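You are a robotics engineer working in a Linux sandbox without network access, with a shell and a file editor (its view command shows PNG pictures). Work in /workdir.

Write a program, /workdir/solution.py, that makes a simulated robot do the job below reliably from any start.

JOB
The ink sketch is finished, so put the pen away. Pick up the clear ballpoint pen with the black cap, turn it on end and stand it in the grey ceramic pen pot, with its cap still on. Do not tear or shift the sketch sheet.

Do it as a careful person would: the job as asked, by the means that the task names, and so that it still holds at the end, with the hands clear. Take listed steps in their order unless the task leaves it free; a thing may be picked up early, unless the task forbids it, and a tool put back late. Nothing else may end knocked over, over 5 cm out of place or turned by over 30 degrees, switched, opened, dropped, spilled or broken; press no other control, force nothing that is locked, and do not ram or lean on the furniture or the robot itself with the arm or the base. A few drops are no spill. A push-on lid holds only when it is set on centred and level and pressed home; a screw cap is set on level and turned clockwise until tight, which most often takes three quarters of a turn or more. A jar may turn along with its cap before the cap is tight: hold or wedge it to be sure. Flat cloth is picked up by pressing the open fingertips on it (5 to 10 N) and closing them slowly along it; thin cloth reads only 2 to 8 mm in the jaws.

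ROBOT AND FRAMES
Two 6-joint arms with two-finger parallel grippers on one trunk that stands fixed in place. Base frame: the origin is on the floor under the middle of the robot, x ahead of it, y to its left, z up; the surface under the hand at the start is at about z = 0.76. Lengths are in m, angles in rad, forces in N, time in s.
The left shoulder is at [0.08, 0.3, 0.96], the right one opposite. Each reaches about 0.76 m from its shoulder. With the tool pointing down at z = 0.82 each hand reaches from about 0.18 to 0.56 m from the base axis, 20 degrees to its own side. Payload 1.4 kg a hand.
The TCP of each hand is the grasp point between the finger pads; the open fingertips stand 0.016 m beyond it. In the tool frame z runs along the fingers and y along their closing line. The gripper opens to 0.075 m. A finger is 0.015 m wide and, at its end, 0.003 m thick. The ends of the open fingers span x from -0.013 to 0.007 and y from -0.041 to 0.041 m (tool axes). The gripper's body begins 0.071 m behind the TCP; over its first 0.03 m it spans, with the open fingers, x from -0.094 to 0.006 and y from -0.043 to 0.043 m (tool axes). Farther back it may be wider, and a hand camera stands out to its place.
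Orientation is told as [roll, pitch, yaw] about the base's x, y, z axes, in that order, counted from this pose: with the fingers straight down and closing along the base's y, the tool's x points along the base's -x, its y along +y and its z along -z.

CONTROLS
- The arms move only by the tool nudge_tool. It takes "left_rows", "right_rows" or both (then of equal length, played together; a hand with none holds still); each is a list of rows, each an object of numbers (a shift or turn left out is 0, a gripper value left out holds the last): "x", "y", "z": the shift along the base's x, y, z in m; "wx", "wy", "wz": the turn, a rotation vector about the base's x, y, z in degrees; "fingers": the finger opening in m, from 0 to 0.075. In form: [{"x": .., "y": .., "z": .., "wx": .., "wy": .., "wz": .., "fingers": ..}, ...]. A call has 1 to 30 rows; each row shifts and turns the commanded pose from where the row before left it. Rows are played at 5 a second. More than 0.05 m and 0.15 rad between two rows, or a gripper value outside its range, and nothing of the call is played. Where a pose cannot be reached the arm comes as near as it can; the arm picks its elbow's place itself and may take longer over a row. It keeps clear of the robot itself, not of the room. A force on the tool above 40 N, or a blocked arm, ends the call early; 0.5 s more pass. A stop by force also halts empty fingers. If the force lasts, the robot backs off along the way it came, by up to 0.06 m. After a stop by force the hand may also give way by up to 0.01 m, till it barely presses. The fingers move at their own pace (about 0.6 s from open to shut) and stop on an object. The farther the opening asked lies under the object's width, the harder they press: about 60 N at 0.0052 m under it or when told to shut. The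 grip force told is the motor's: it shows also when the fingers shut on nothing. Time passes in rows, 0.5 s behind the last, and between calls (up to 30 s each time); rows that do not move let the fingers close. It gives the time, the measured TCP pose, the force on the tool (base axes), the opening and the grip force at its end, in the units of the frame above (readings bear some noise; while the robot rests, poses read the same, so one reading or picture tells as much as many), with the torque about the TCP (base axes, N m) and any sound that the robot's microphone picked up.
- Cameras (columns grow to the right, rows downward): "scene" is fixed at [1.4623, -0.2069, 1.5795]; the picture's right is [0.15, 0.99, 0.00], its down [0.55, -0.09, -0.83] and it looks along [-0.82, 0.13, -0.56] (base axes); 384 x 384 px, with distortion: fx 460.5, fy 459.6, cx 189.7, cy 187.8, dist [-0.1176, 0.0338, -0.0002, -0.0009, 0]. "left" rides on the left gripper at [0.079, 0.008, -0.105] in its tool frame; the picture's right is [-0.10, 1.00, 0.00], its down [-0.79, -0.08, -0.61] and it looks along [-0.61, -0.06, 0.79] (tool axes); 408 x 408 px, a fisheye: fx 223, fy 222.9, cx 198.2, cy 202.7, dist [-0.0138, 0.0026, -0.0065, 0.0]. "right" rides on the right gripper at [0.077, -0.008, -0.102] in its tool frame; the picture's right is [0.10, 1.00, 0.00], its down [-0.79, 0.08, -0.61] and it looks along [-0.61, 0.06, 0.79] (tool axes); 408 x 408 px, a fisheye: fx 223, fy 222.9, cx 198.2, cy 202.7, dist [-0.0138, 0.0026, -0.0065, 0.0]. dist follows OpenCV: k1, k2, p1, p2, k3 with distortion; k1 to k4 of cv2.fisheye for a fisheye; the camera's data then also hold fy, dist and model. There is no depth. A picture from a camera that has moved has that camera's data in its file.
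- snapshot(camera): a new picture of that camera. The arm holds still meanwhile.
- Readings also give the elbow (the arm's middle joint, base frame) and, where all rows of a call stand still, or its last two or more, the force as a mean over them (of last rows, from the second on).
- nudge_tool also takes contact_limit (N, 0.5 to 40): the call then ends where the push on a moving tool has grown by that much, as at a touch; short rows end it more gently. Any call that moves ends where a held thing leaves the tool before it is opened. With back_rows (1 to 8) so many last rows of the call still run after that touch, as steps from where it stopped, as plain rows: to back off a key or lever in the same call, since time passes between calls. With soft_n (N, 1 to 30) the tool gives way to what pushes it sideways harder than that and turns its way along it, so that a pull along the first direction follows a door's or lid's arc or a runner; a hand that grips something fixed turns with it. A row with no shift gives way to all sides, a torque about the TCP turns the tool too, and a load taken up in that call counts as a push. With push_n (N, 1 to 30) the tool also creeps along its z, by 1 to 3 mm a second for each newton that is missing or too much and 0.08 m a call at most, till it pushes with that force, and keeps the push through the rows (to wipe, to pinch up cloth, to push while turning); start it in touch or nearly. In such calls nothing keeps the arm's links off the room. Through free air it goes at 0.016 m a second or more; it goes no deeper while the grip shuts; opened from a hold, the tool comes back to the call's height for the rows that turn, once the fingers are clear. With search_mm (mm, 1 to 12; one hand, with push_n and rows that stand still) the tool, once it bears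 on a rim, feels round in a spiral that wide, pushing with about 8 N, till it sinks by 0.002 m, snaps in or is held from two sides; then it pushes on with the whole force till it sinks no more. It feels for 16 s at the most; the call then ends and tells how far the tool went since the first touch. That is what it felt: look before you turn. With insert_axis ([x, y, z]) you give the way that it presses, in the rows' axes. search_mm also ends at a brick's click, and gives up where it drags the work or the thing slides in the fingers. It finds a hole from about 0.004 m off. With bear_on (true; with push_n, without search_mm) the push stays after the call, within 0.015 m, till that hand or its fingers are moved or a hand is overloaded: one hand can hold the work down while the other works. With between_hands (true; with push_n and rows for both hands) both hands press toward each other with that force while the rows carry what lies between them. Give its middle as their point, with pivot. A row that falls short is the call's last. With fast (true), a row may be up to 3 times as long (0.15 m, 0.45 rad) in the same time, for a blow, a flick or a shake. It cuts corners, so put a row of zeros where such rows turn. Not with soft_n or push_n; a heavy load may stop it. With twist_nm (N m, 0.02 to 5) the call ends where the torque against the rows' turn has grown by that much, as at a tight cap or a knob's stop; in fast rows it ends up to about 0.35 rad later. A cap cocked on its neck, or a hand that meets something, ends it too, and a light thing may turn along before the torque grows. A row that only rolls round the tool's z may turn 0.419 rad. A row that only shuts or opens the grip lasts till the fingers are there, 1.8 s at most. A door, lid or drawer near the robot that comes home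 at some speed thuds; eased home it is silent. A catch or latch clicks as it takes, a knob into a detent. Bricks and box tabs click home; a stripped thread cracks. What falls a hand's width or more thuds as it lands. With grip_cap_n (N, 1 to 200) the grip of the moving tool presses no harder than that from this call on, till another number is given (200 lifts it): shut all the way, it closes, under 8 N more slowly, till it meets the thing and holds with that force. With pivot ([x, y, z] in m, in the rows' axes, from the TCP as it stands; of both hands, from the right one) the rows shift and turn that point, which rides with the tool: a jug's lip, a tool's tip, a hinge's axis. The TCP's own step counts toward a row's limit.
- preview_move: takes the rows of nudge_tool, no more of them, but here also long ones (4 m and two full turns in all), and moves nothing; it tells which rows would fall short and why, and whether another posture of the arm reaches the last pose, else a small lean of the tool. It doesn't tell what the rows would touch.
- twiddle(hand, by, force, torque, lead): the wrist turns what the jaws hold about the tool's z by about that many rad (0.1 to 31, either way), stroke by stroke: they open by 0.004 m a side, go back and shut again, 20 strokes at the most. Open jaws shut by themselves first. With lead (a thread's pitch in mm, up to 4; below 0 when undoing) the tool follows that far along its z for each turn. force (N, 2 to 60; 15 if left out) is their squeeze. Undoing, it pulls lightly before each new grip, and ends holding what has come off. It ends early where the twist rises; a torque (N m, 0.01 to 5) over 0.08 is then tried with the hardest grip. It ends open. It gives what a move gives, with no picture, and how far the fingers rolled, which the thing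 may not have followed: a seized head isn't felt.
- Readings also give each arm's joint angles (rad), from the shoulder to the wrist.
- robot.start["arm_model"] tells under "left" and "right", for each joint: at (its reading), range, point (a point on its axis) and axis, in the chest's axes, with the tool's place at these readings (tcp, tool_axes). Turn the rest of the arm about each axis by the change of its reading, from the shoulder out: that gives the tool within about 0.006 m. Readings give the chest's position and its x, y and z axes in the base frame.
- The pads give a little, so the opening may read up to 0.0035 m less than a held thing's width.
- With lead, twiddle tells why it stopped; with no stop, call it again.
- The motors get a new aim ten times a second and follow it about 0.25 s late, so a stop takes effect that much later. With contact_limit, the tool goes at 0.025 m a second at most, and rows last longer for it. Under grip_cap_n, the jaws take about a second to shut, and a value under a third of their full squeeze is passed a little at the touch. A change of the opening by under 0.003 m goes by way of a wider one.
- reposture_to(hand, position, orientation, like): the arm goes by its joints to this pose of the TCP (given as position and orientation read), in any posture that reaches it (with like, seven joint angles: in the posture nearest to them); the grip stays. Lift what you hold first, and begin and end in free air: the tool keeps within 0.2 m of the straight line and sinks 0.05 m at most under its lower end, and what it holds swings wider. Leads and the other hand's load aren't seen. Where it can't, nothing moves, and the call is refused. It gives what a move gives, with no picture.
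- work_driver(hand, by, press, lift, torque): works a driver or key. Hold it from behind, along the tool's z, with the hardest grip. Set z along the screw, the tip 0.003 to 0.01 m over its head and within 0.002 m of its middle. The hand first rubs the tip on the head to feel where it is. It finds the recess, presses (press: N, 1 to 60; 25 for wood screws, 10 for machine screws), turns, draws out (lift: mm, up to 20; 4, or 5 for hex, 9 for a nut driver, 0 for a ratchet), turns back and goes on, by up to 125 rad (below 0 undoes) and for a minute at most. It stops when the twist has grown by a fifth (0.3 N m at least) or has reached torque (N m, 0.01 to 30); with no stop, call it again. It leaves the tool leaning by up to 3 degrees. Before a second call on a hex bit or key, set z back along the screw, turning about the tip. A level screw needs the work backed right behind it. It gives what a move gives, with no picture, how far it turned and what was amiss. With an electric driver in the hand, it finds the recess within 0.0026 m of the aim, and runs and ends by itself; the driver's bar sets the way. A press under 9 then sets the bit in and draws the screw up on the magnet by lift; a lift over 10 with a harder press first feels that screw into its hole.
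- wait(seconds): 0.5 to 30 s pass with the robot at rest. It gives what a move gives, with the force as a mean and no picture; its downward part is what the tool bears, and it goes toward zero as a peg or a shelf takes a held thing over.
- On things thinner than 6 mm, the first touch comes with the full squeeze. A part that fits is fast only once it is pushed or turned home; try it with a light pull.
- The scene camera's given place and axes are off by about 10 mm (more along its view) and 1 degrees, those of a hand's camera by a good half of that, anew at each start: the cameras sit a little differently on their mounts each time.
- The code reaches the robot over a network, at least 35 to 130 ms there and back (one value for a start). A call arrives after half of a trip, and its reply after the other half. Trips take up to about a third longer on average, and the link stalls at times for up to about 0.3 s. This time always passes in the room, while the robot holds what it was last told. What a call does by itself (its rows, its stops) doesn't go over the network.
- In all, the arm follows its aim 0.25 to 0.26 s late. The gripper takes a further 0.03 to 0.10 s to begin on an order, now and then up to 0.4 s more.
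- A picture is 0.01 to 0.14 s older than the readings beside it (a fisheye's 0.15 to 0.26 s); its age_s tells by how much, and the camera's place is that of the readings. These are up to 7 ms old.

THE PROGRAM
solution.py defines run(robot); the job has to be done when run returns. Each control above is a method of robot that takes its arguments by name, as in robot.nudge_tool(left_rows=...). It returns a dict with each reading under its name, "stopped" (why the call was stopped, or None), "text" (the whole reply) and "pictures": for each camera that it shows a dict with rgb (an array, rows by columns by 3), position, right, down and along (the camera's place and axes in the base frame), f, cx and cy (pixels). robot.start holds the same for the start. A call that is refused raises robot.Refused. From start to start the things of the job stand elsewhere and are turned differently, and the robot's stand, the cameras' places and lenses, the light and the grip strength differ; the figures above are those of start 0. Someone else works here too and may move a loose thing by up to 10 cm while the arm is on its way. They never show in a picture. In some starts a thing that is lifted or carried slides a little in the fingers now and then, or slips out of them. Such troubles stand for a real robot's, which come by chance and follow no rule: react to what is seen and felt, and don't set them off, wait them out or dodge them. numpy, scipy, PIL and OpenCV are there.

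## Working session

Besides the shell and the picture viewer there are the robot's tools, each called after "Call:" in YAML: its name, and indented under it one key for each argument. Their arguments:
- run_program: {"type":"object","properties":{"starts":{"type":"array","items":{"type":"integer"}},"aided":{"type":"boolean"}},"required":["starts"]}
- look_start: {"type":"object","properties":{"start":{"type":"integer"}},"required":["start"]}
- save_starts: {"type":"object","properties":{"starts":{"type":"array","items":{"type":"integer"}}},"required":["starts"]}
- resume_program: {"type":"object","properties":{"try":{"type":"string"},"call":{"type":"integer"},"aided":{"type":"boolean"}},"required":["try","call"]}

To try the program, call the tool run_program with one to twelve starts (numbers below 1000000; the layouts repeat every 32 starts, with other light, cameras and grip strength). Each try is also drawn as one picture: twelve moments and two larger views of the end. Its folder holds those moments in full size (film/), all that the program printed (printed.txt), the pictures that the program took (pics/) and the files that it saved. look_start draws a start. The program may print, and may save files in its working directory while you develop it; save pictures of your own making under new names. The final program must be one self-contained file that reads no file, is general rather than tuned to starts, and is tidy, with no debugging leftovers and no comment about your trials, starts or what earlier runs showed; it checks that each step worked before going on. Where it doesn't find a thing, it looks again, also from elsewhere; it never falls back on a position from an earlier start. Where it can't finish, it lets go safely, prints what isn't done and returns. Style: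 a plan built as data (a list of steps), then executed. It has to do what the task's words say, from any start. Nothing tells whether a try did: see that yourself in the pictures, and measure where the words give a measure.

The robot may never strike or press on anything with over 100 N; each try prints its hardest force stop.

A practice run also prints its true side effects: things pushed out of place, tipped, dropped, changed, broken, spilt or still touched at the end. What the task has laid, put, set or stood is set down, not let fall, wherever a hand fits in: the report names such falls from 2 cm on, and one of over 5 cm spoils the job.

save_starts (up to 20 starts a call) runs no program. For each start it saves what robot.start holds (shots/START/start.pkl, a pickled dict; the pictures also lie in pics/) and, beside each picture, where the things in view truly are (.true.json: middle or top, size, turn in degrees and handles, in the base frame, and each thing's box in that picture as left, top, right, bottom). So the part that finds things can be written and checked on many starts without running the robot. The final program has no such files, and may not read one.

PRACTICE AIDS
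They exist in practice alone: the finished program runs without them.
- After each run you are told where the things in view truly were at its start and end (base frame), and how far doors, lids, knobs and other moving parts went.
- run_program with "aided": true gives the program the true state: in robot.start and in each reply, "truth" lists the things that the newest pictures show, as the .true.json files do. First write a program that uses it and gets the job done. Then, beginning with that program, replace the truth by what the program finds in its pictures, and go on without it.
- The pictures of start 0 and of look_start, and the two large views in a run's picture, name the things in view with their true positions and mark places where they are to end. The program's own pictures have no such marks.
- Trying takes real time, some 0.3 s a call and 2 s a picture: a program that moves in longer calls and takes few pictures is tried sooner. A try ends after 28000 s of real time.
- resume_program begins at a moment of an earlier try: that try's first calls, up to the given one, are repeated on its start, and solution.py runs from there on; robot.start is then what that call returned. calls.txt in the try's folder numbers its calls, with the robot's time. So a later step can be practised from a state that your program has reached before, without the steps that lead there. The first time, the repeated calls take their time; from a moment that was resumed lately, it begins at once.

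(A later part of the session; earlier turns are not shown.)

```bash
cd /workdir && sed -n 1,420p solution.py
```

```text
"""Stand the capped ballpoint pen in the pen pot.

The hands look the table over, a plan is built as a list of steps, and the steps are run.
Where no single hand can both take the pen and reach the pot, the plan has one hand lay the
pen on a free spot of the table from which it is taken again. Every step checks its outcome;
after a setback the robot looks again and plans anew.
"""
from collections import namedtuple

import cv2
import numpy as np
from scipy import ndimage
from scipy.optimize import least_squares
from scipy.spatial.transform import Rotation

TABLE_Z = 0.76
UP = np.array([0.0, 0.0, 1.0])
WOOD_REDNESS = 0.85                 # the logarithm of red over blue, where the table top does not shine

PEN_AXIS_Z = TABLE_Z + 0.005
BARREL = 0.126                      # from the writing tip to the mouth of the cap
CAP = 0.038

POT_RADIUS = 0.034
POT_WALL = 0.004
POT_HEIGHT = 0.090
POT_DEPTH = 0.086

PINCH = 0.012                       # how far beyond the TCP a thing lying on the table is held
SHOULDER_Y = {"left": 0.3, "right": -0.3}

Pen = namedtuple("Pen", "mouth heading score")      # heading: from the cap toward the tip
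Pot = namedtuple("Pot", "rim axis score")           # rim: the middle of the opening
Pose = namedtuple("Pose", "point yaw pitch")        # of the pinch; pitch swings the fingers off the camera's side
Grip = namedtuple("Grip", "to_tip tip_side lean")   # tip_side: the camera is over the tip, not over the cap
Step = namedtuple("Step", "action side details")


class Setback(Exception):
    """A step did not turn out as planned."""


def level(angle):
    """The horizontal unit vector(s) at this azimuth."""
    angle = np.asarray(angle, float)
    return np.stack([np.cos(angle), np.sin(angle), np.zeros_like(angle)], -1)


def azimuth(vector):
    return np.arctan2(vector[..., 1], vector[..., 0])


def unit(vector):
    return vector / (np.linalg.norm(vector, axis=-1, keepdims=True) + 1e-12)


def wrap(angle):
    return (angle + np.pi) % (2 * np.pi) - np.pi


def grid(*axes):
    """Every combination of the given values, one flat array per axis."""
    return [a.ravel() for a in np.meshgrid(*axes, indexing="ij")]


# ---------------------------------------------------------------- pictures

def colour_gains(picture):
    """The gains that undo a camera's colour cast, from a picture that shows much of the table's wood."""
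    soft = cv2.GaussianBlur(np.asarray(picture["rgb"], np.float32), (0, 0), 1.5)
    redness = np.log((soft[..., 0] + 1) / (soft[..., 2] + 1))
    wood = (redness > 0.35) & (soft[..., 0] > 60)
    cast = np.clip(np.percentile(redness[wood], 80) - WOOD_REDNESS, -0.35, 0.25) if wood.mean() > 0.05 else 0.0
    return np.exp([-cast / 2, 0, cast / 2])


class View:
    """One picture, with what is needed to look up points of the base frame in it."""

    def __init__(self, picture, gains):
        rgb = cv2.GaussianBlur(np.asarray(picture["rgb"] * gains, np.float32), (0, 0), 0.5)
        self.place = np.array(picture["position"], float)
        self.axes = np.array([picture["right"], picture["down"], picture["along"]], float)
        self.focal = np.array([picture["f"], picture.get("fy", picture["f"])])
        self.centre = np.array([picture["cx"], picture["cy"]])
        self.dist = np.array(picture.get("dist", np.zeros(4)), float)
        self.fisheye = picture.get("model") == "fisheye"
        self.light = np.log(rgb.max(axis=2) + 8)
        soft = cv2.GaussianBlur(rgb, (0, 0), 0.7)
        self.warmth = (soft[..., 0] - soft[..., 2]) / (soft[..., 0] + soft[..., 2] + 16)
        self.wood = np.clip((self.warmth - 0.2) / 0.08, 0, 1)
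        wood_light = np.median(self.light[self.wood == 1]) if (self.wood == 1).any() else np.log(150)
        self.blue = np.log(rgb[..., 2] + 8)
        self.paper = np.clip((self.blue - wood_light + 0.25) / 0.15, 0, 1)
        self.surface = cv2.morphologyEx(np.maximum(self.wood, self.paper).astype(np.float32),
                                        cv2.MORPH_CLOSE, np.ones((3, 3), np.uint8))
        self.clear = np.ones(rgb.shape[:2], np.float32)
        if self.fisheye:
            rows, columns = np.indices(self.clear.shape)
            radius = np.hypot(columns - self.centre[0], rows - self.centre[1])
            self.clear[radius > 1.02 * self.focal[0]] = 0

    def project(self, points):
        q = (np.asarray(points) - self.place) @ self.axes.T
        side = np.hypot(q[..., 0], q[..., 1]) + 1e-9
        angle = np.arctan2(side, q[..., 2])
        if self.fisheye:
            t, terms = np.minimum(angle, 1.4), self.dist[3::-1]
        else:
            t, terms = np.tan(np.minimum(angle, 0.9)), self.dist[1::-1]
        radius = t * np.polyval(np.append(terms, 1.0), t * t)
        return self.centre + self.focal * q[..., :2] * (radius / side)[..., None]

    @staticmethod
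    def read(layer, pixels):
        """A layer's values at (column, row) places; NaN outside the picture."""
        pixels = np.asarray(pixels)
        return ndimage.map_coordinates(layer, [pixels[..., 1], pixels[..., 0]], order=1, cval=np.nan)

    def sample(self, layer, points):
        """A layer's values at points of the base frame; NaN where they are out of sight."""
        pixels = self.project(points)
        return np.where(self.read(self.clear, pixels) > 0.5, self.read(layer, pixels), np.nan)

    def hide_gripper(self, tcp, axes, opening):
        """Mark the pixels that show the camera's own gripper."""
        gap = opening / 2
        finger = np.array([[0.002, gap, 0.018], [0.002, gap + 0.003, 0.018], [-0.013, gap, 0.012],
                           [0.007, gap + 0.024, -0.052], [0.007, gap + 0.024, -0.064],
                           [0.007, gap, -0.064], [-0.07, gap, -0.071], [-0.07, gap + 0.03, -0.071]])
        palm = np.array([[0.007, y, z] for y in (-0.07, -0.03, 0, 0.03, 0.07) for z in (-0.062, -0.14)])
        body = np.zeros(self.clear.shape, np.uint8)
        for part in (finger, finger * [1, -1, 1], palm):
            pixels = self.project(tcp + part @ axes.T).round().astype(np.int32)
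            cv2.fillConvexPoly(body, cv2.convexHull(pixels), 1)
        self.clear[cv2.dilate(body, np.ones((3, 3), np.uint8)) > 0] = 0


class Mount:
    """Where a hand's camera really sits, learned from the fingertips in its pictures."""

    SHIFTS = np.stack(grid(*[np.arange(-0.014, 0.0141, 0.001)] * 2, np.arange(-0.016, 0.0161, 0.002)), -1)
    SIGHT = np.array([[0, 1, 0], [0.85, 0, 0.53], [-0.53, 0, 0.85]])    # across and along the view
    PICTURES = 6

    def __init__(self):
        self.votes = np.zeros(len(self.SHIFTS))
        self.count = 0

    def learn(self, view, tcp, axes, opening):
        if self.count >= self.PICTURES or opening < 0.025:
            return
        gap = opening / 2
        share = np.linspace(0.05, 1, 6)[:, None]
        outer = (1 - share) * [0.002, gap + 0.002, 0.017] + share * [0.006, gap + 0.007, -0.012]
        inner = (1 - share) * [0.000, gap, 0.016] + share * [-0.026, gap, -0.004]
        outline = np.vstack([outer, inner, np.tile([0.002, gap + 0.001, 0.0175], (2, 1))])
        outward = np.repeat([[0, 0.0009, 0], [0, -0.0009, 0], [0.001, 0, 0.001]], [6, 6, 2], axis=0)
        outline, outward = (np.vstack([p, p * [1, -1, 1]]) for p in (outline, outward))
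        points = outline - (self.SHIFTS @ self.SIGHT)[:, None]
        outside, inside = (view.read(view.light, view.project(tcp + (points + side * outward) @ axes.T))
                           for side in (1, -1))
        self.votes += np.clip(np.nan_to_num(outside - inside), -0.3, 1.0).mean(axis=1)
        self.count += 1

    @property
    def shift(self):
        """From the camera's given place to its real one, in tool axes."""
        weight = np.clip(self.votes - 0.9 * self.votes.max(), 0, None)
        return weight @ self.SHIFTS @ self.SIGHT / (weight.sum() + 1e-9)


def table_points(step):
    """A square grid over the part of the table that the hands can reach."""
    x, y = np.meshgrid(np.arange(0.08, 0.92, step), np.arange(-0.68, 0.68, step), indexing="ij")
    return np.stack([x, y, np.full_like(x, TABLE_Z)], -1)


def seen_mean(values, least, otherwise=0.0):
    """The mean along the last axis, where at least that share of the values was in sight."""
    seen = np.isfinite(values)
    mean = np.where(seen, values, 0).sum(-1) / np.maximum(seen.sum(-1), 1)
    return np.where(seen.mean(-1) >= least, mean, otherwise)


# ---------------------------------------------------------------- finding the pen

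def valley(view, layer, points, sideways):
    """How much lower a layer is at the points than on the lower of their two sides."""
    return np.fmin(view.sample(layer, points + sideways), view.sample(layer, points - sideways)) \
        - view.sample(layer, points)


def barrel_shows(view, points, across, pixel, contrast=1.0):
    """0 to 1: does a clear barrel with its line of ink run through each point?"""
    ink = valley(view, view.light, points, (0.002 + 1.3 * pixel) * across)
    grey = valley(view, view.warmth, points, (0.004 + 1.3 * pixel) * across)
    on_paper = valley(view, view.blue, points, (0.003 + 1.3 * pixel) * across) * view.sample(view.paper, points)
    shows = np.maximum(np.maximum(ink, 0) / 0.25 + np.maximum(grey, 0) / 0.15, on_paper / 0.1)
    return np.clip(shows / contrast, 0, 1)


def pen_score(view, middles, headings, contrast=1.0):
    """0 to 1: is there a black cap at each middle, with a clear, inked barrel running on from it?"""
    along = level(headings)[:, None]
    across = level(headings + np.pi / 2)[:, None]
    middles = middles[:, None]
    pixel = np.linalg.norm(middles - view.place, axis=-1, keepdims=True) / view.focal[0]

    cap = middles + np.linspace(-0.014, 0.014, 5)[:, None] * along
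    core = np.fmin(*(view.sample(view.light, cap + side * 0.002 * across) for side in (-1, 1)))
    flank = np.fmin(*(view.sample(view.light, cap + side * (0.008 + pixel) * across) for side in (-1, 1)))
    narrow = seen_mean(np.clip((flank - core) / (0.5 * contrast), 0, 1), 0.5)
    beyond = view.sample(view.light, middles + np.array([-0.034, -0.030, 0.029, 0.033])[:, None] * along)
    short = seen_mean(np.clip((beyond - seen_mean(core, 0.1)[:, None]) / 0.5, 0, 1), 0.5)

    barrel = middles + np.linspace(0.042, 0.124, 18)[:, None] * along
    return narrow * (0.4 + 0.6 * short) * seen_mean(barrel_shows(view, barrel, across, pixel, contrast), 0.6)


def lies_on_table(view, middle, heading):
    """0 to 1: is there wood or paper on both sides of such a pen?"""
    line = middle + np.linspace(-0.025, 0.14, 20)[:, None] * level(heading)
    sides = [view.sample(view.surface, line + side * 0.016 * level(heading + np.pi / 2)) for side in (-1, 1)]
    return float(np.clip((min(seen_mean(side, 0.25, 0.7) for side in sides) - 0.3) / 0.45, 0, 1))


def dark_spots(view, count):
    """The places on the table that look most like something small and black."""
    step = 0.002
    points = table_points(step) + (PEN_AXIS_Z - TABLE_Z) * UP
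    offset = points - view.place
    light = view.sample(view.light, points)
    seen = np.isfinite(light) & (np.hypot(offset[..., 0], offset[..., 1]) < -2.2 * offset[..., 2])
    light = np.where(seen, light, 0).astype(np.float32)
    closed = cv2.morphologyEx(light, cv2.MORPH_CLOSE, cv2.getStructuringElement(cv2.MORPH_ELLIPSE, (13, 13)))
    dark = ndimage.gaussian_filter(np.clip(closed - light, 0, 1.2) * seen, 0.005 / step)
    surface = ndimage.uniform_filter(np.where(seen, view.sample(view.surface, points), 0.5), 21)
    dark *= np.clip((surface - 0.3) / 0.35, 0, 1)
    peaks = (dark == ndimage.maximum_filter(dark, 7)) & (dark > 0.15)
    return points[peaks][np.argsort(-dark[peaks])[:count]]


def best_pen_near(view, middle, headings, forward, sideways, contrast=1.0):
    heading, a, b = grid(headings, forward, sideways)
    middles = middle + a[:, None] * level(heading) + b[:, None] * level(heading + np.pi / 2)
    scores = pen_score(view, middles, heading, contrast)
    best = np.argmax(scores)
    return middles[best], heading[best], scores[best]


def cap_middle(view, middle, heading):
    """Slide a cap's length along the pen to where it covers the dark stretch best."""
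    along, across = level(heading), level(heading + np.pi / 2)
    stations = np.arange(-0.050, 0.0501, 0.001)
    strip = middle + stations[:, None, None] * along + np.linspace(-0.002, 0.002, 5)[:, None] * across
    light = seen_mean(view.sample(view.light, strip), 0.5, np.nan)
    if np.isfinite(light).sum() < 40:
        return middle
    black, bright = np.nanpercentile(light, [20, 85])
    dark = np.nan_to_num(np.clip(2 - 4 * (light - black) / (bright - black + 0.01), -1, 1))
    cover = np.convolve(dark, np.hanning(round(CAP * 1000) + 18) ** 0.3, "same")
    return middle + stations[np.argmax(cover)] * along


def polish_pen(view, middle, heading):
    """The pen's exact place, from a rough one."""
    middle, heading, _ = best_pen_near(view, middle, heading + np.radians(np.arange(-3, 3.1, 0.75)),
                                       [-0.006, 0, 0.006], np.arange(-0.004, 0.0041, 0.001), 2.0)
    middle, heading, _ = best_pen_near(view, cap_middle(view, middle, heading),
                                       heading + np.radians(np.arange(-1.5, 1.6, 0.25)),
                                       [0], np.arange(-0.002, 0.0021, 0.0005), 4.0)
    score = float(pen_score(view, middle[None], np.array([heading]))[0])
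    return Pen(middle + CAP / 2 * level(heading), wrap(heading), score)


def pen_by_cap(view, near):
    """The pen within a few centimetres of a given one, as placed by its cap."""
    middle, heading, _ = best_pen_near(
        view, near.mouth - CAP / 2 * level(near.heading), near.heading + np.radians(np.arange(-9, 9.1, 1.5)),
        np.arange(-0.036, 0.037, 0.009), np.arange(-0.03, 0.031, 0.002))
    return polish_pen(view, middle, heading)


def pen_by_tip(view, near):
    """The pen within a few centimetres of a given one, as placed by its barrel and where that ends."""
    heading, sideways = grid(near.heading + np.radians(np.arange(-9, 9.1, 0.75)), np.arange(-0.025, 0.0251, 0.001))
    along, across = level(heading)[:, None], level(heading + np.pi / 2)[:, None]
    stations = np.arange(-0.02, BARREL + 0.05, 0.002)
    mouths = near.mouth + BARREL / 2 * (level(near.heading) - along) + sideways[:, None, None] * across
    points = mouths + stations[:, None] * along
    pixel = np.linalg.norm(points - view.place, axis=-1, keepdims=True) / view.focal[0]
    in_sight = np.minimum(*(view.sample(view.clear, points + side * 0.006 * across) for side in (-1, 1)))
    best = np.argmax(np.nansum(barrel_shows(view, points, across, pixel, 4.0) * in_sight, axis=-1))
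    shows = barrel_shows(view, points[best], across[best], pixel[best])
    end = np.clip(stations[np.argmax(np.nancumsum(shows - 0.35))], BARREL - 0.035, BARREL + 0.035)
    line = seen_mean(shows[np.abs(stations - end + 0.04) < 0.04], 0.6)
    beyond = seen_mean(shows[np.abs(stations - end - 0.008) < 0.008], 0.5, 1.0)
    return Pen(mouths[best, 0] + (end - BARREL) * along[best, 0], wrap(heading[best]), float(line ** 2 * (1 - beyond)))


def find_pen(view, near=None):
    """The pen where it lies on the table, or None. A place where it is expected is tried first."""
    found = []
    if near is not None:
        to_camera = view.place - near.mouth
        cap_foreshortened = to_camera @ level(near.heading) > 1.15 * to_camera[2]
        pen = pen_by_tip(view, near) if cap_foreshortened else pen_by_cap(view, near)
        if pen.score > 0.7:
            return pen
        found.append(pen._replace(score=pen.score + 0.2))
    for spot in dark_spots(view, 12):
        middle, heading, score = best_pen_near(view, spot, np.radians(np.arange(0, 360, 1.5)),
                                               [-0.008, 0, 0.008], [-0.003, 0, 0.003])
        if score > 0.2:
            pen = polish_pen(view, middle, heading)
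            found.append(pen._replace(score=pen.score * lies_on_table(view, middle, heading)))
    pen = max(found, key=lambda p: p.score, default=None)
    return pen if pen and pen.score > 0.55 else None


# ---------------------------------------------------------------- finding the pot

def pot_frame(view, rim, axis):
    """Unit vectors in the plane of the opening: away from the camera, and across."""
    across = unit(np.cross(axis, rim - view.place))
    return np.cross(across, axis), across


def pot_outline(view, rim, axis, grow=0.0):
    """Points round the pot's silhouette, for one rim or a column of them."""
    away, across = pot_frame(view, rim, axis)
    lean = np.arcsin(np.minimum(POT_RADIUS / np.abs(((rim - view.place) * away).sum(-1)), 0.6))[..., None]
    arc, side = np.linspace(-1, 1, 15), np.linspace(0.1, 0.85, 8)
    edge = np.pi / 2 + lean
    angle = np.concatenate([arc * edge, edge + 0 * side, -edge + 0 * side,
                            np.pi + arc[2:-2] * (np.pi - edge)], -1)[..., None]
    depth = np.concatenate([0 * arc - grow, side * POT_HEIGHT, side * POT_HEIGHT,
                            0 * arc[2:-2] + POT_HEIGHT - 0.002 + grow])[:, None]
    radial = np.cos(angle) * away[..., None, :] + np.sin(angle) * across[..., None, :]
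    return rim[..., None, :] + (POT_RADIUS + grow) * radial - depth * axis


def pot_ring(view, rim, axis, radius):
    """Points round the opening, beginning on the far side."""
    away, across = pot_frame(view, rim, axis)
    angle = np.radians(np.arange(0, 360, 15))[:, None]
    return rim[..., None, :] + radius * (np.cos(angle) * away[..., None, :] + np.sin(angle) * across[..., None, :])


def pot_score(view, rim, axis, slack):
    """0 to 1: is there a grey cylinder of the pot's size under each rim, standing on the table?"""
    inside, outside = (pot_outline(view, rim, axis, side * slack) for side in (-1, 1))
    warmth = view.sample(view.warmth, inside)
    warmer = (view.sample(view.warmth, outside) - warmth) / 0.1
    differs = np.abs(view.sample(view.light, outside) - view.sample(view.light, inside)) / 0.4
    edge = np.clip(np.maximum(warmer, np.minimum(differs, 0.7)), 0, 1) * np.clip((0.22 - warmth) / 0.12, 0, 1)
    mouth = pot_ring(view, rim, axis, 0.016)[..., ::3, :]
    body = np.concatenate([mouth - depth * axis for depth in (0, 0.025, 0.05, 0.07)], -2)
    grey = seen_mean(np.clip((0.2 - view.sample(view.warmth, body)) / 0.1, 0, 1), 0.2)
    dark = seen_mean(np.clip((np.log(190) - view.sample(view.light, mouth)) / 0.3, 0, 1), 0.3)
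    footing = seen_mean(view.sample(view.surface, outside[..., -11:, :]), 0.3, 0.8)
    return seen_mean(edge, 0.3) * grey * dark * (0.4 + 0.6 * footing)


def lip_score(view, rim, axis, slack):
    """0 to 1: is there a lip that is brighter than the opening it runs round?"""
    lip, within = (view.sample(view.light, pot_ring(view, rim, axis, POT_RADIUS - inset))
                   for inset in (POT_WALL / 2, POT_WALL + slack))
    return seen_mean(np.clip((lip - within) / 0.2, 0, 1), 0.2, 0.5)


def fit_pot(view, rim, doubt):
    """Pull the pot's outline and the inner edge of its lip onto the edges in the picture."""
    def shape(values, grow=0.0):
        centre, axis = rim + values[:3], unit(np.append(values[3:], 1.0))
        return view.project(np.vstack([pot_outline(view, centre, axis, grow),
                                       pot_ring(view, centre, axis, POT_RADIUS - POT_WALL - grow)]))

    values = np.zeros(5)
    scale = view.focal[0] / np.linalg.norm(rim - view.place)
    for reach in np.minimum([0.012, 0.007, 0.004, 0.003], doubt):
        pixels = shape(values)
        tangent = unit(np.gradient(pixels, axis=0))
        normal = unit(shape(values, 0.002) - pixels)
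        ring = slice(len(pixels) - 24, None)
        across = tangent[ring] @ [[0, 1], [-1, 0]]
        normal[ring] = across * -np.sign((across * normal[ring]).sum(-1, keepdims=True))
        offsets = np.linspace(-1, 1, 25) * max(reach * scale, 2.0)
        probes = pixels[:, None] + offsets[:, None] * normal[:, None]
        inner, outer = probes - normal[:, None], probes + normal[:, None]
        brighter = view.read(view.light, outer) - view.read(view.light, inner)
        strength = 3 * (view.read(view.warmth, outer) - view.read(view.warmth, inner)) + 0.4 * np.abs(brighter)
        strength[ring] = brighter[ring] * (reach < 0.005)
        strength = np.nan_to_num(strength * view.read(view.clear, inner) * view.read(view.clear, outer))
        best = strength.argmax(axis=1)
        weight = np.clip(strength.max(axis=1) / 0.3, 0, 1) * np.isfinite(view.read(view.light, pixels))
        edges = probes[np.arange(len(best)), best]

        def misfit(v):
            return np.concatenate([weight * ((shape(v) - edges) * normal).sum(-1), v / [0.1, 0.1, 0.015, 0.06, 0.06]])

        values = least_squares(misfit, values, loss="cauchy", x_scale=[0.01, 0.01, 0.01, 0.1, 0.1]).x
    return rim + values[:3], unit(np.append(values[3:], 1.0))


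def find_pot(view, near=None):
    """The pot, anywhere on the table or within a few centimetres of a given rim, or None."""
    if near is None:
        step, starts = 0.007, []
        rims = table_points(step).reshape(-1, 3) + POT_HEIGHT * UP
        rims = rims[view.sample(view.warmth, rims) < 0.2]
    else:
        step, starts = 0.005, [(near + height * UP, 0.004) for height in (-0.005, 0, 0.005)]
        rims = near + np.stack(grid(*[np.arange(-0.03, 0.031, step)] * 2, [-0.01, 0, 0.01]), -1)
    scores = pot_score(view, rims, UP, step)
    while len(starts) < 4 and len(scores) and scores.max() > 0.35:
        best = rims[np.argmax(scores)]
        starts.append((best, 0.012))
        scores[np.linalg.norm(rims - best, axis=1) < 0.06] = 0
```

```bash
cd /workdir && python3 - <<'E'
import glob, cv2, numpy as np
rows=[]
for d in sorted(glob.glob('runs/044_start*')):
    a=cv2.imread(sorted(glob.glob(d+'/film/00_*'))[0]); b=cv2.imread(sorted(glob.glob(d+'/film/11_*'))[0])
    diff=np.clip(cv2.absdiff(a,b).astype(int)*3,0,255).astype(np.uint8)
    t=np.hstack([a,b,diff]); cv2.putText(t,d[-6:],(5,20),0,0.7,(0,255,255),2)
    rows.append(t)
for k in range(2):
    im=np.vstack(rows[5*k:5*k+5]); im=cv2.resize(im,None,fx=0.85,fy=0.85,interpolation=cv2.INTER_AREA)
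    cv2.imwrite(f'/tmp/sheetcheck{k}.png',im); print(im.shape)
E
```

```text
(1700, 1632, 3)
(1700, 1632, 3)
```

View /tmp/sheetcheck0.png

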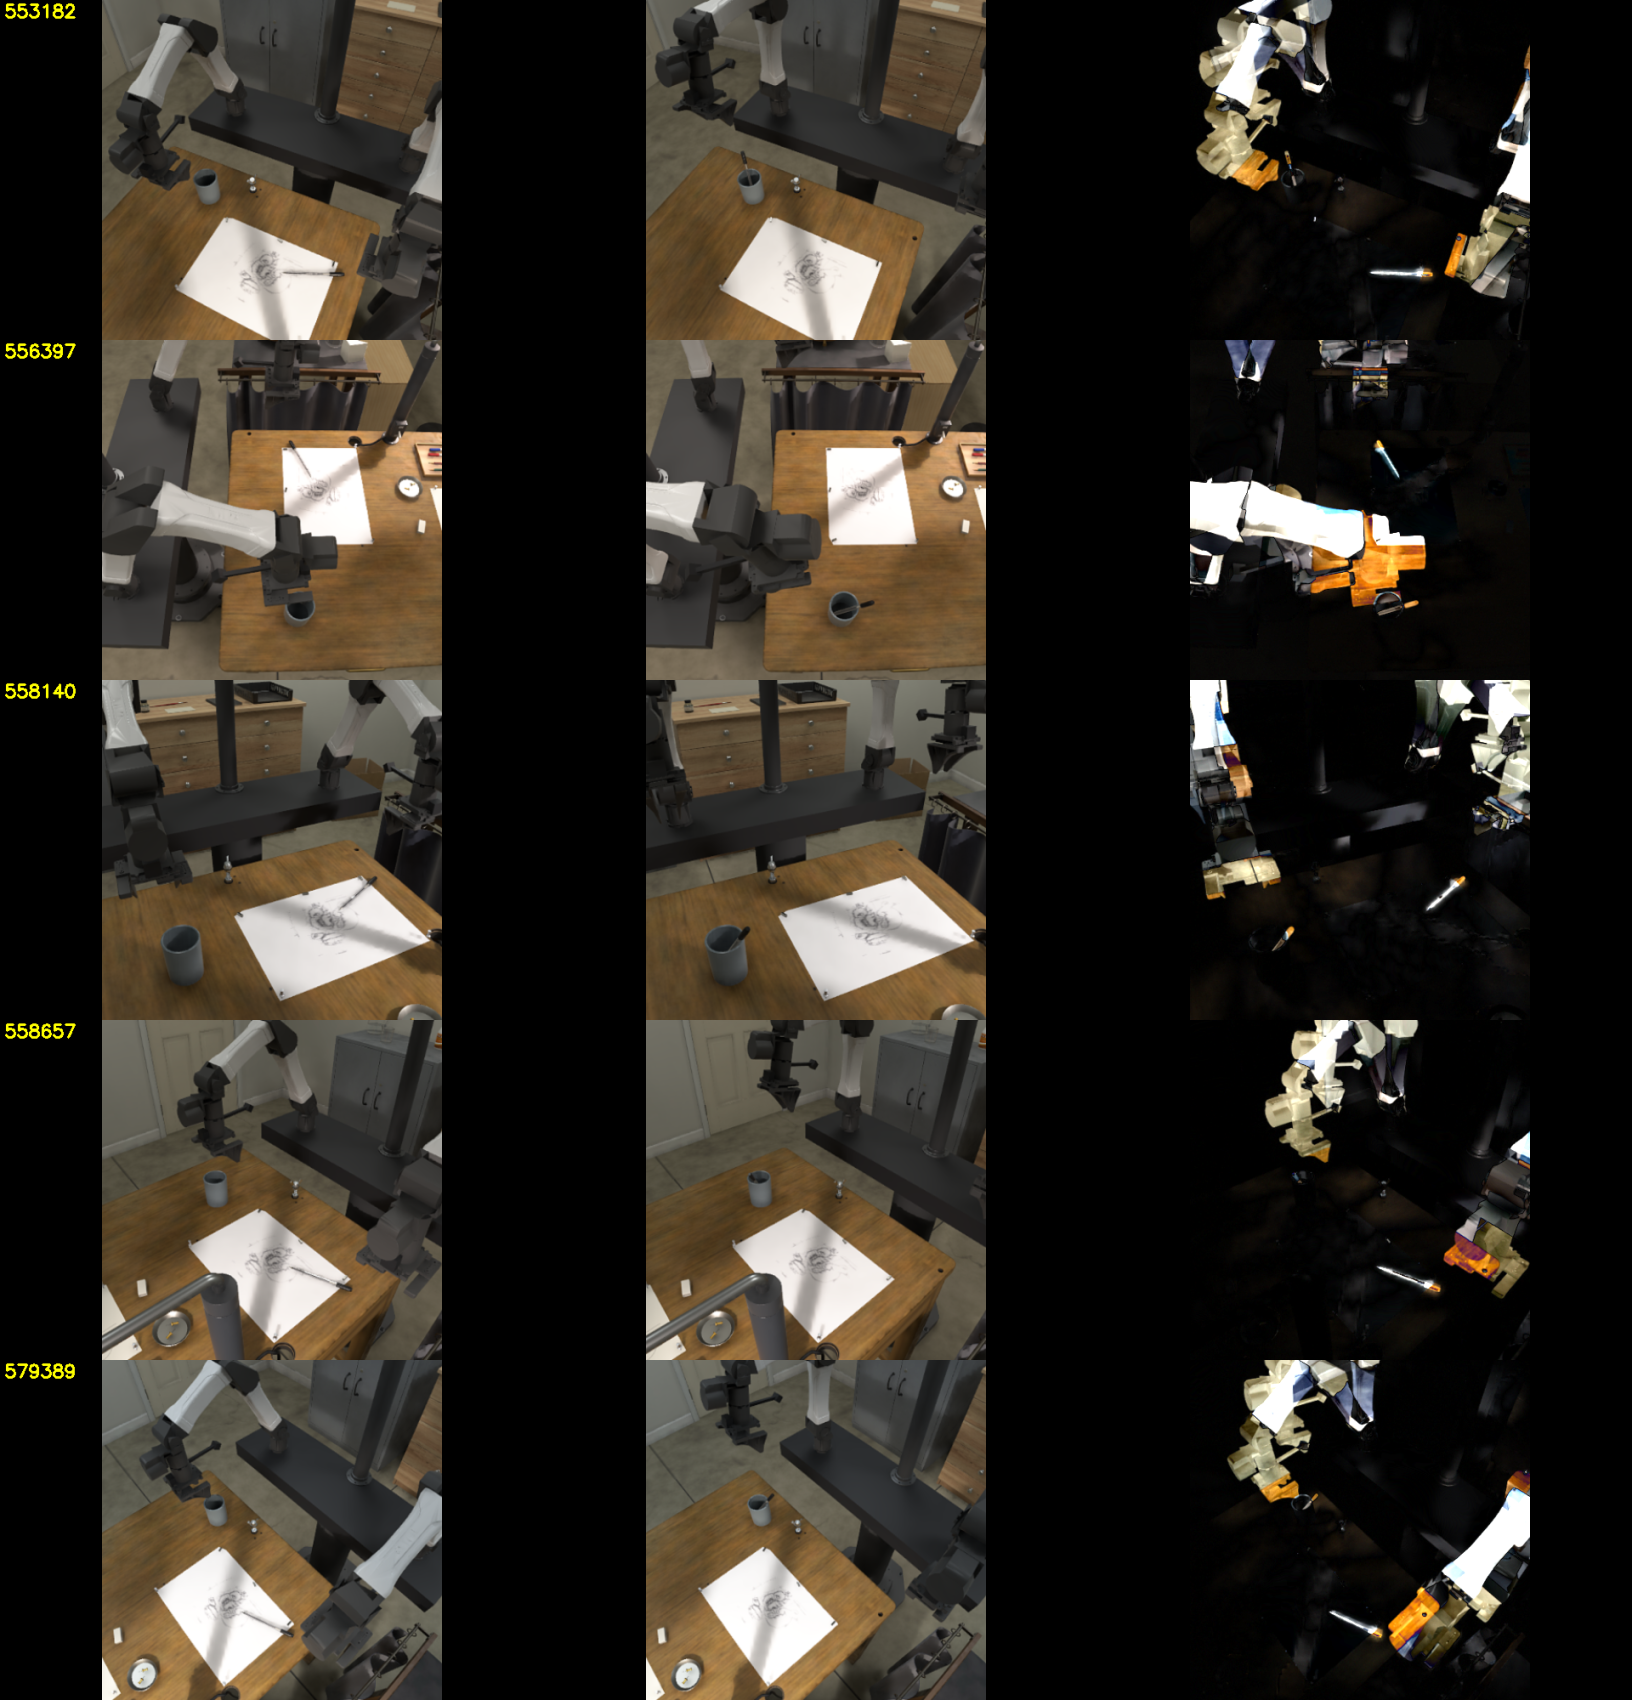

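View /tmp/sheetcheck1.png

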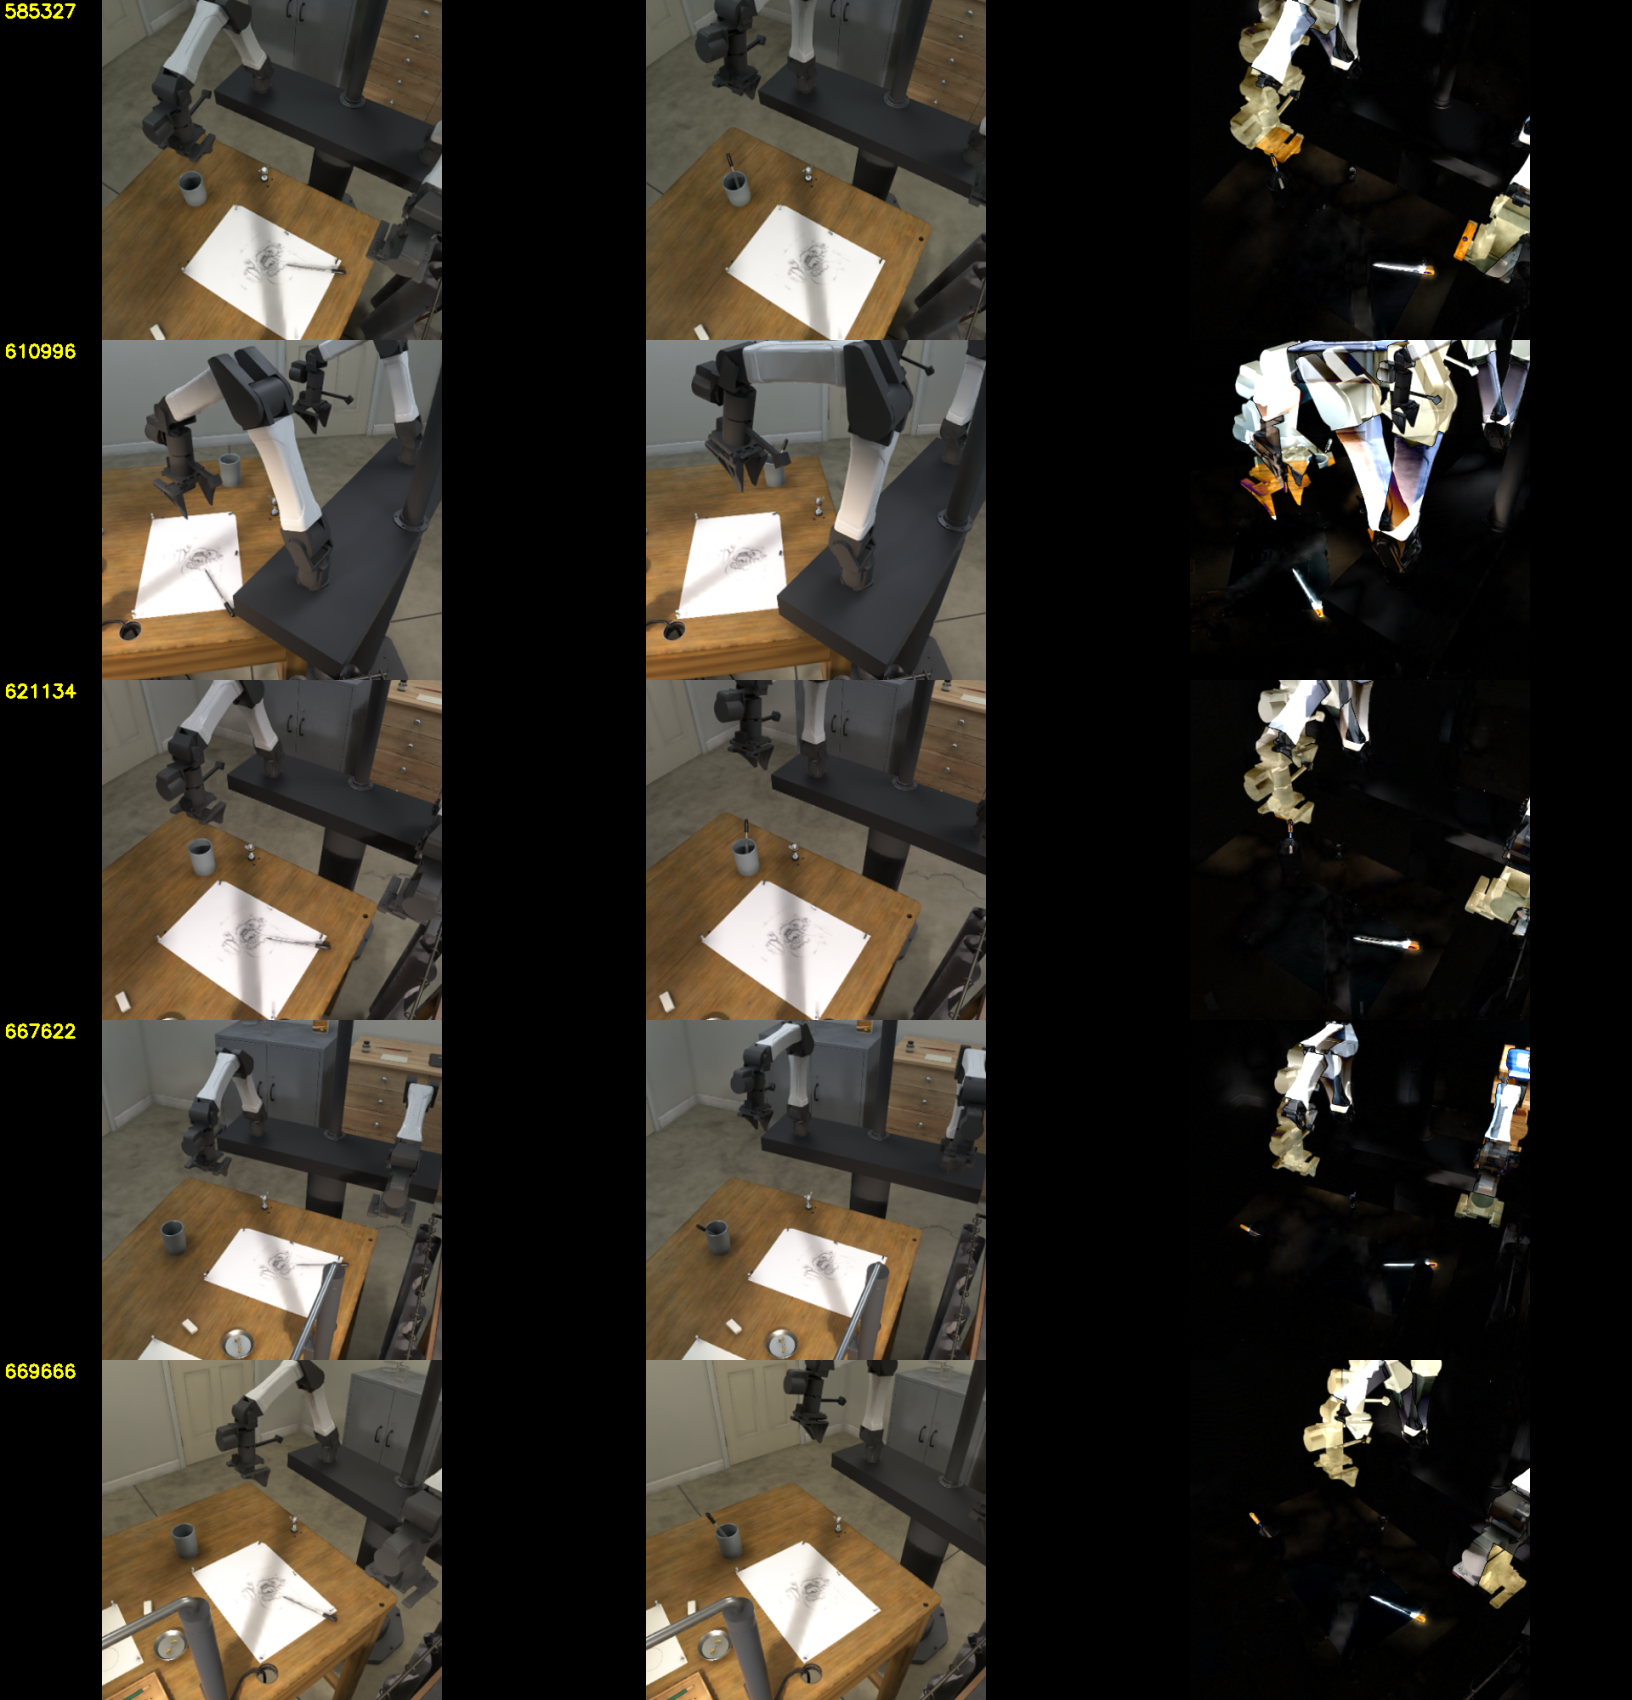

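```bash
cd /workdir && python3 - <<'E'
import glob, cv2, numpy as np
rows=[]
for s,(cx,cy) in {'553182':(1315,218),'558657':(1388,1240-1020)}.items():
    d='runs/044_start'+s
    x=int(cx/0.85-1280); y=int(cy/0.85)
    fr=sorted(glob.glob(d+'/film/*.png'))
    tiles=[]
    for f in fr:
        a=cv2.imread(f)
        t=cv2.resize(a[y-22:y+22,x-22:x+22],None,fx=6,fy=6,interpolation=cv2.INTER_CUBIC)
        cv2.putText(t,s+' '+f.split('/')[-1][:-4],(3,15),0,0.5,(0,0,255),1)
        tiles.append(t)
    rows.append(np.hstack(tiles[:6])); rows.append(np.hstack(tiles[6:]))
cv2.imwrite('/tmp/speck.png',np.vstack(rows))
E
ls runs/044_start553182 runs/044_start553182/pics | head -80; cat runs/044_start553182/printed.txt; cat runs/044_start558657/printed.txt
```

```text
runs/044_start553182:
calls.txt
film
film.png
pics
printed.txt
solution.py

runs/044_start553182/pics:
000_left.json
000_left.png
000_right.json
000_right.png
000_scene.json
000_scene.png
004_right.json
004_right.png
006_right.json
006_right.png
010_left.json
010_left.png
013_left.json
013_left.png
017_left.json
017_left.png
023_left.json
023_left.png
028_left.json
028_left.png
046_left.json
046_left.png
055_left.json
055_left.png
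062_left.json
062_left.png
090_left.json
090_left.png
095_left.json
095_left.png
101_left.json
101_left.png
106_left.json
106_left.png
124_left.json
124_left.png
132_left.json
132_left.png
137_left.json
137_left.png
141_left.json
141_left.png
158_left.json
158_left.png
166_left.json
166_left.png
198_left.json
198_left.png
pick: left hand
lay: left hand
pick: left hand
stand: left hand
confirm: left hand
park: left hand
the pen stands in the pot
pick: left hand
lay: left hand
pick: right hand
stand: right hand
confirm: right hand
park: right hand
the pen stands in the pot
```

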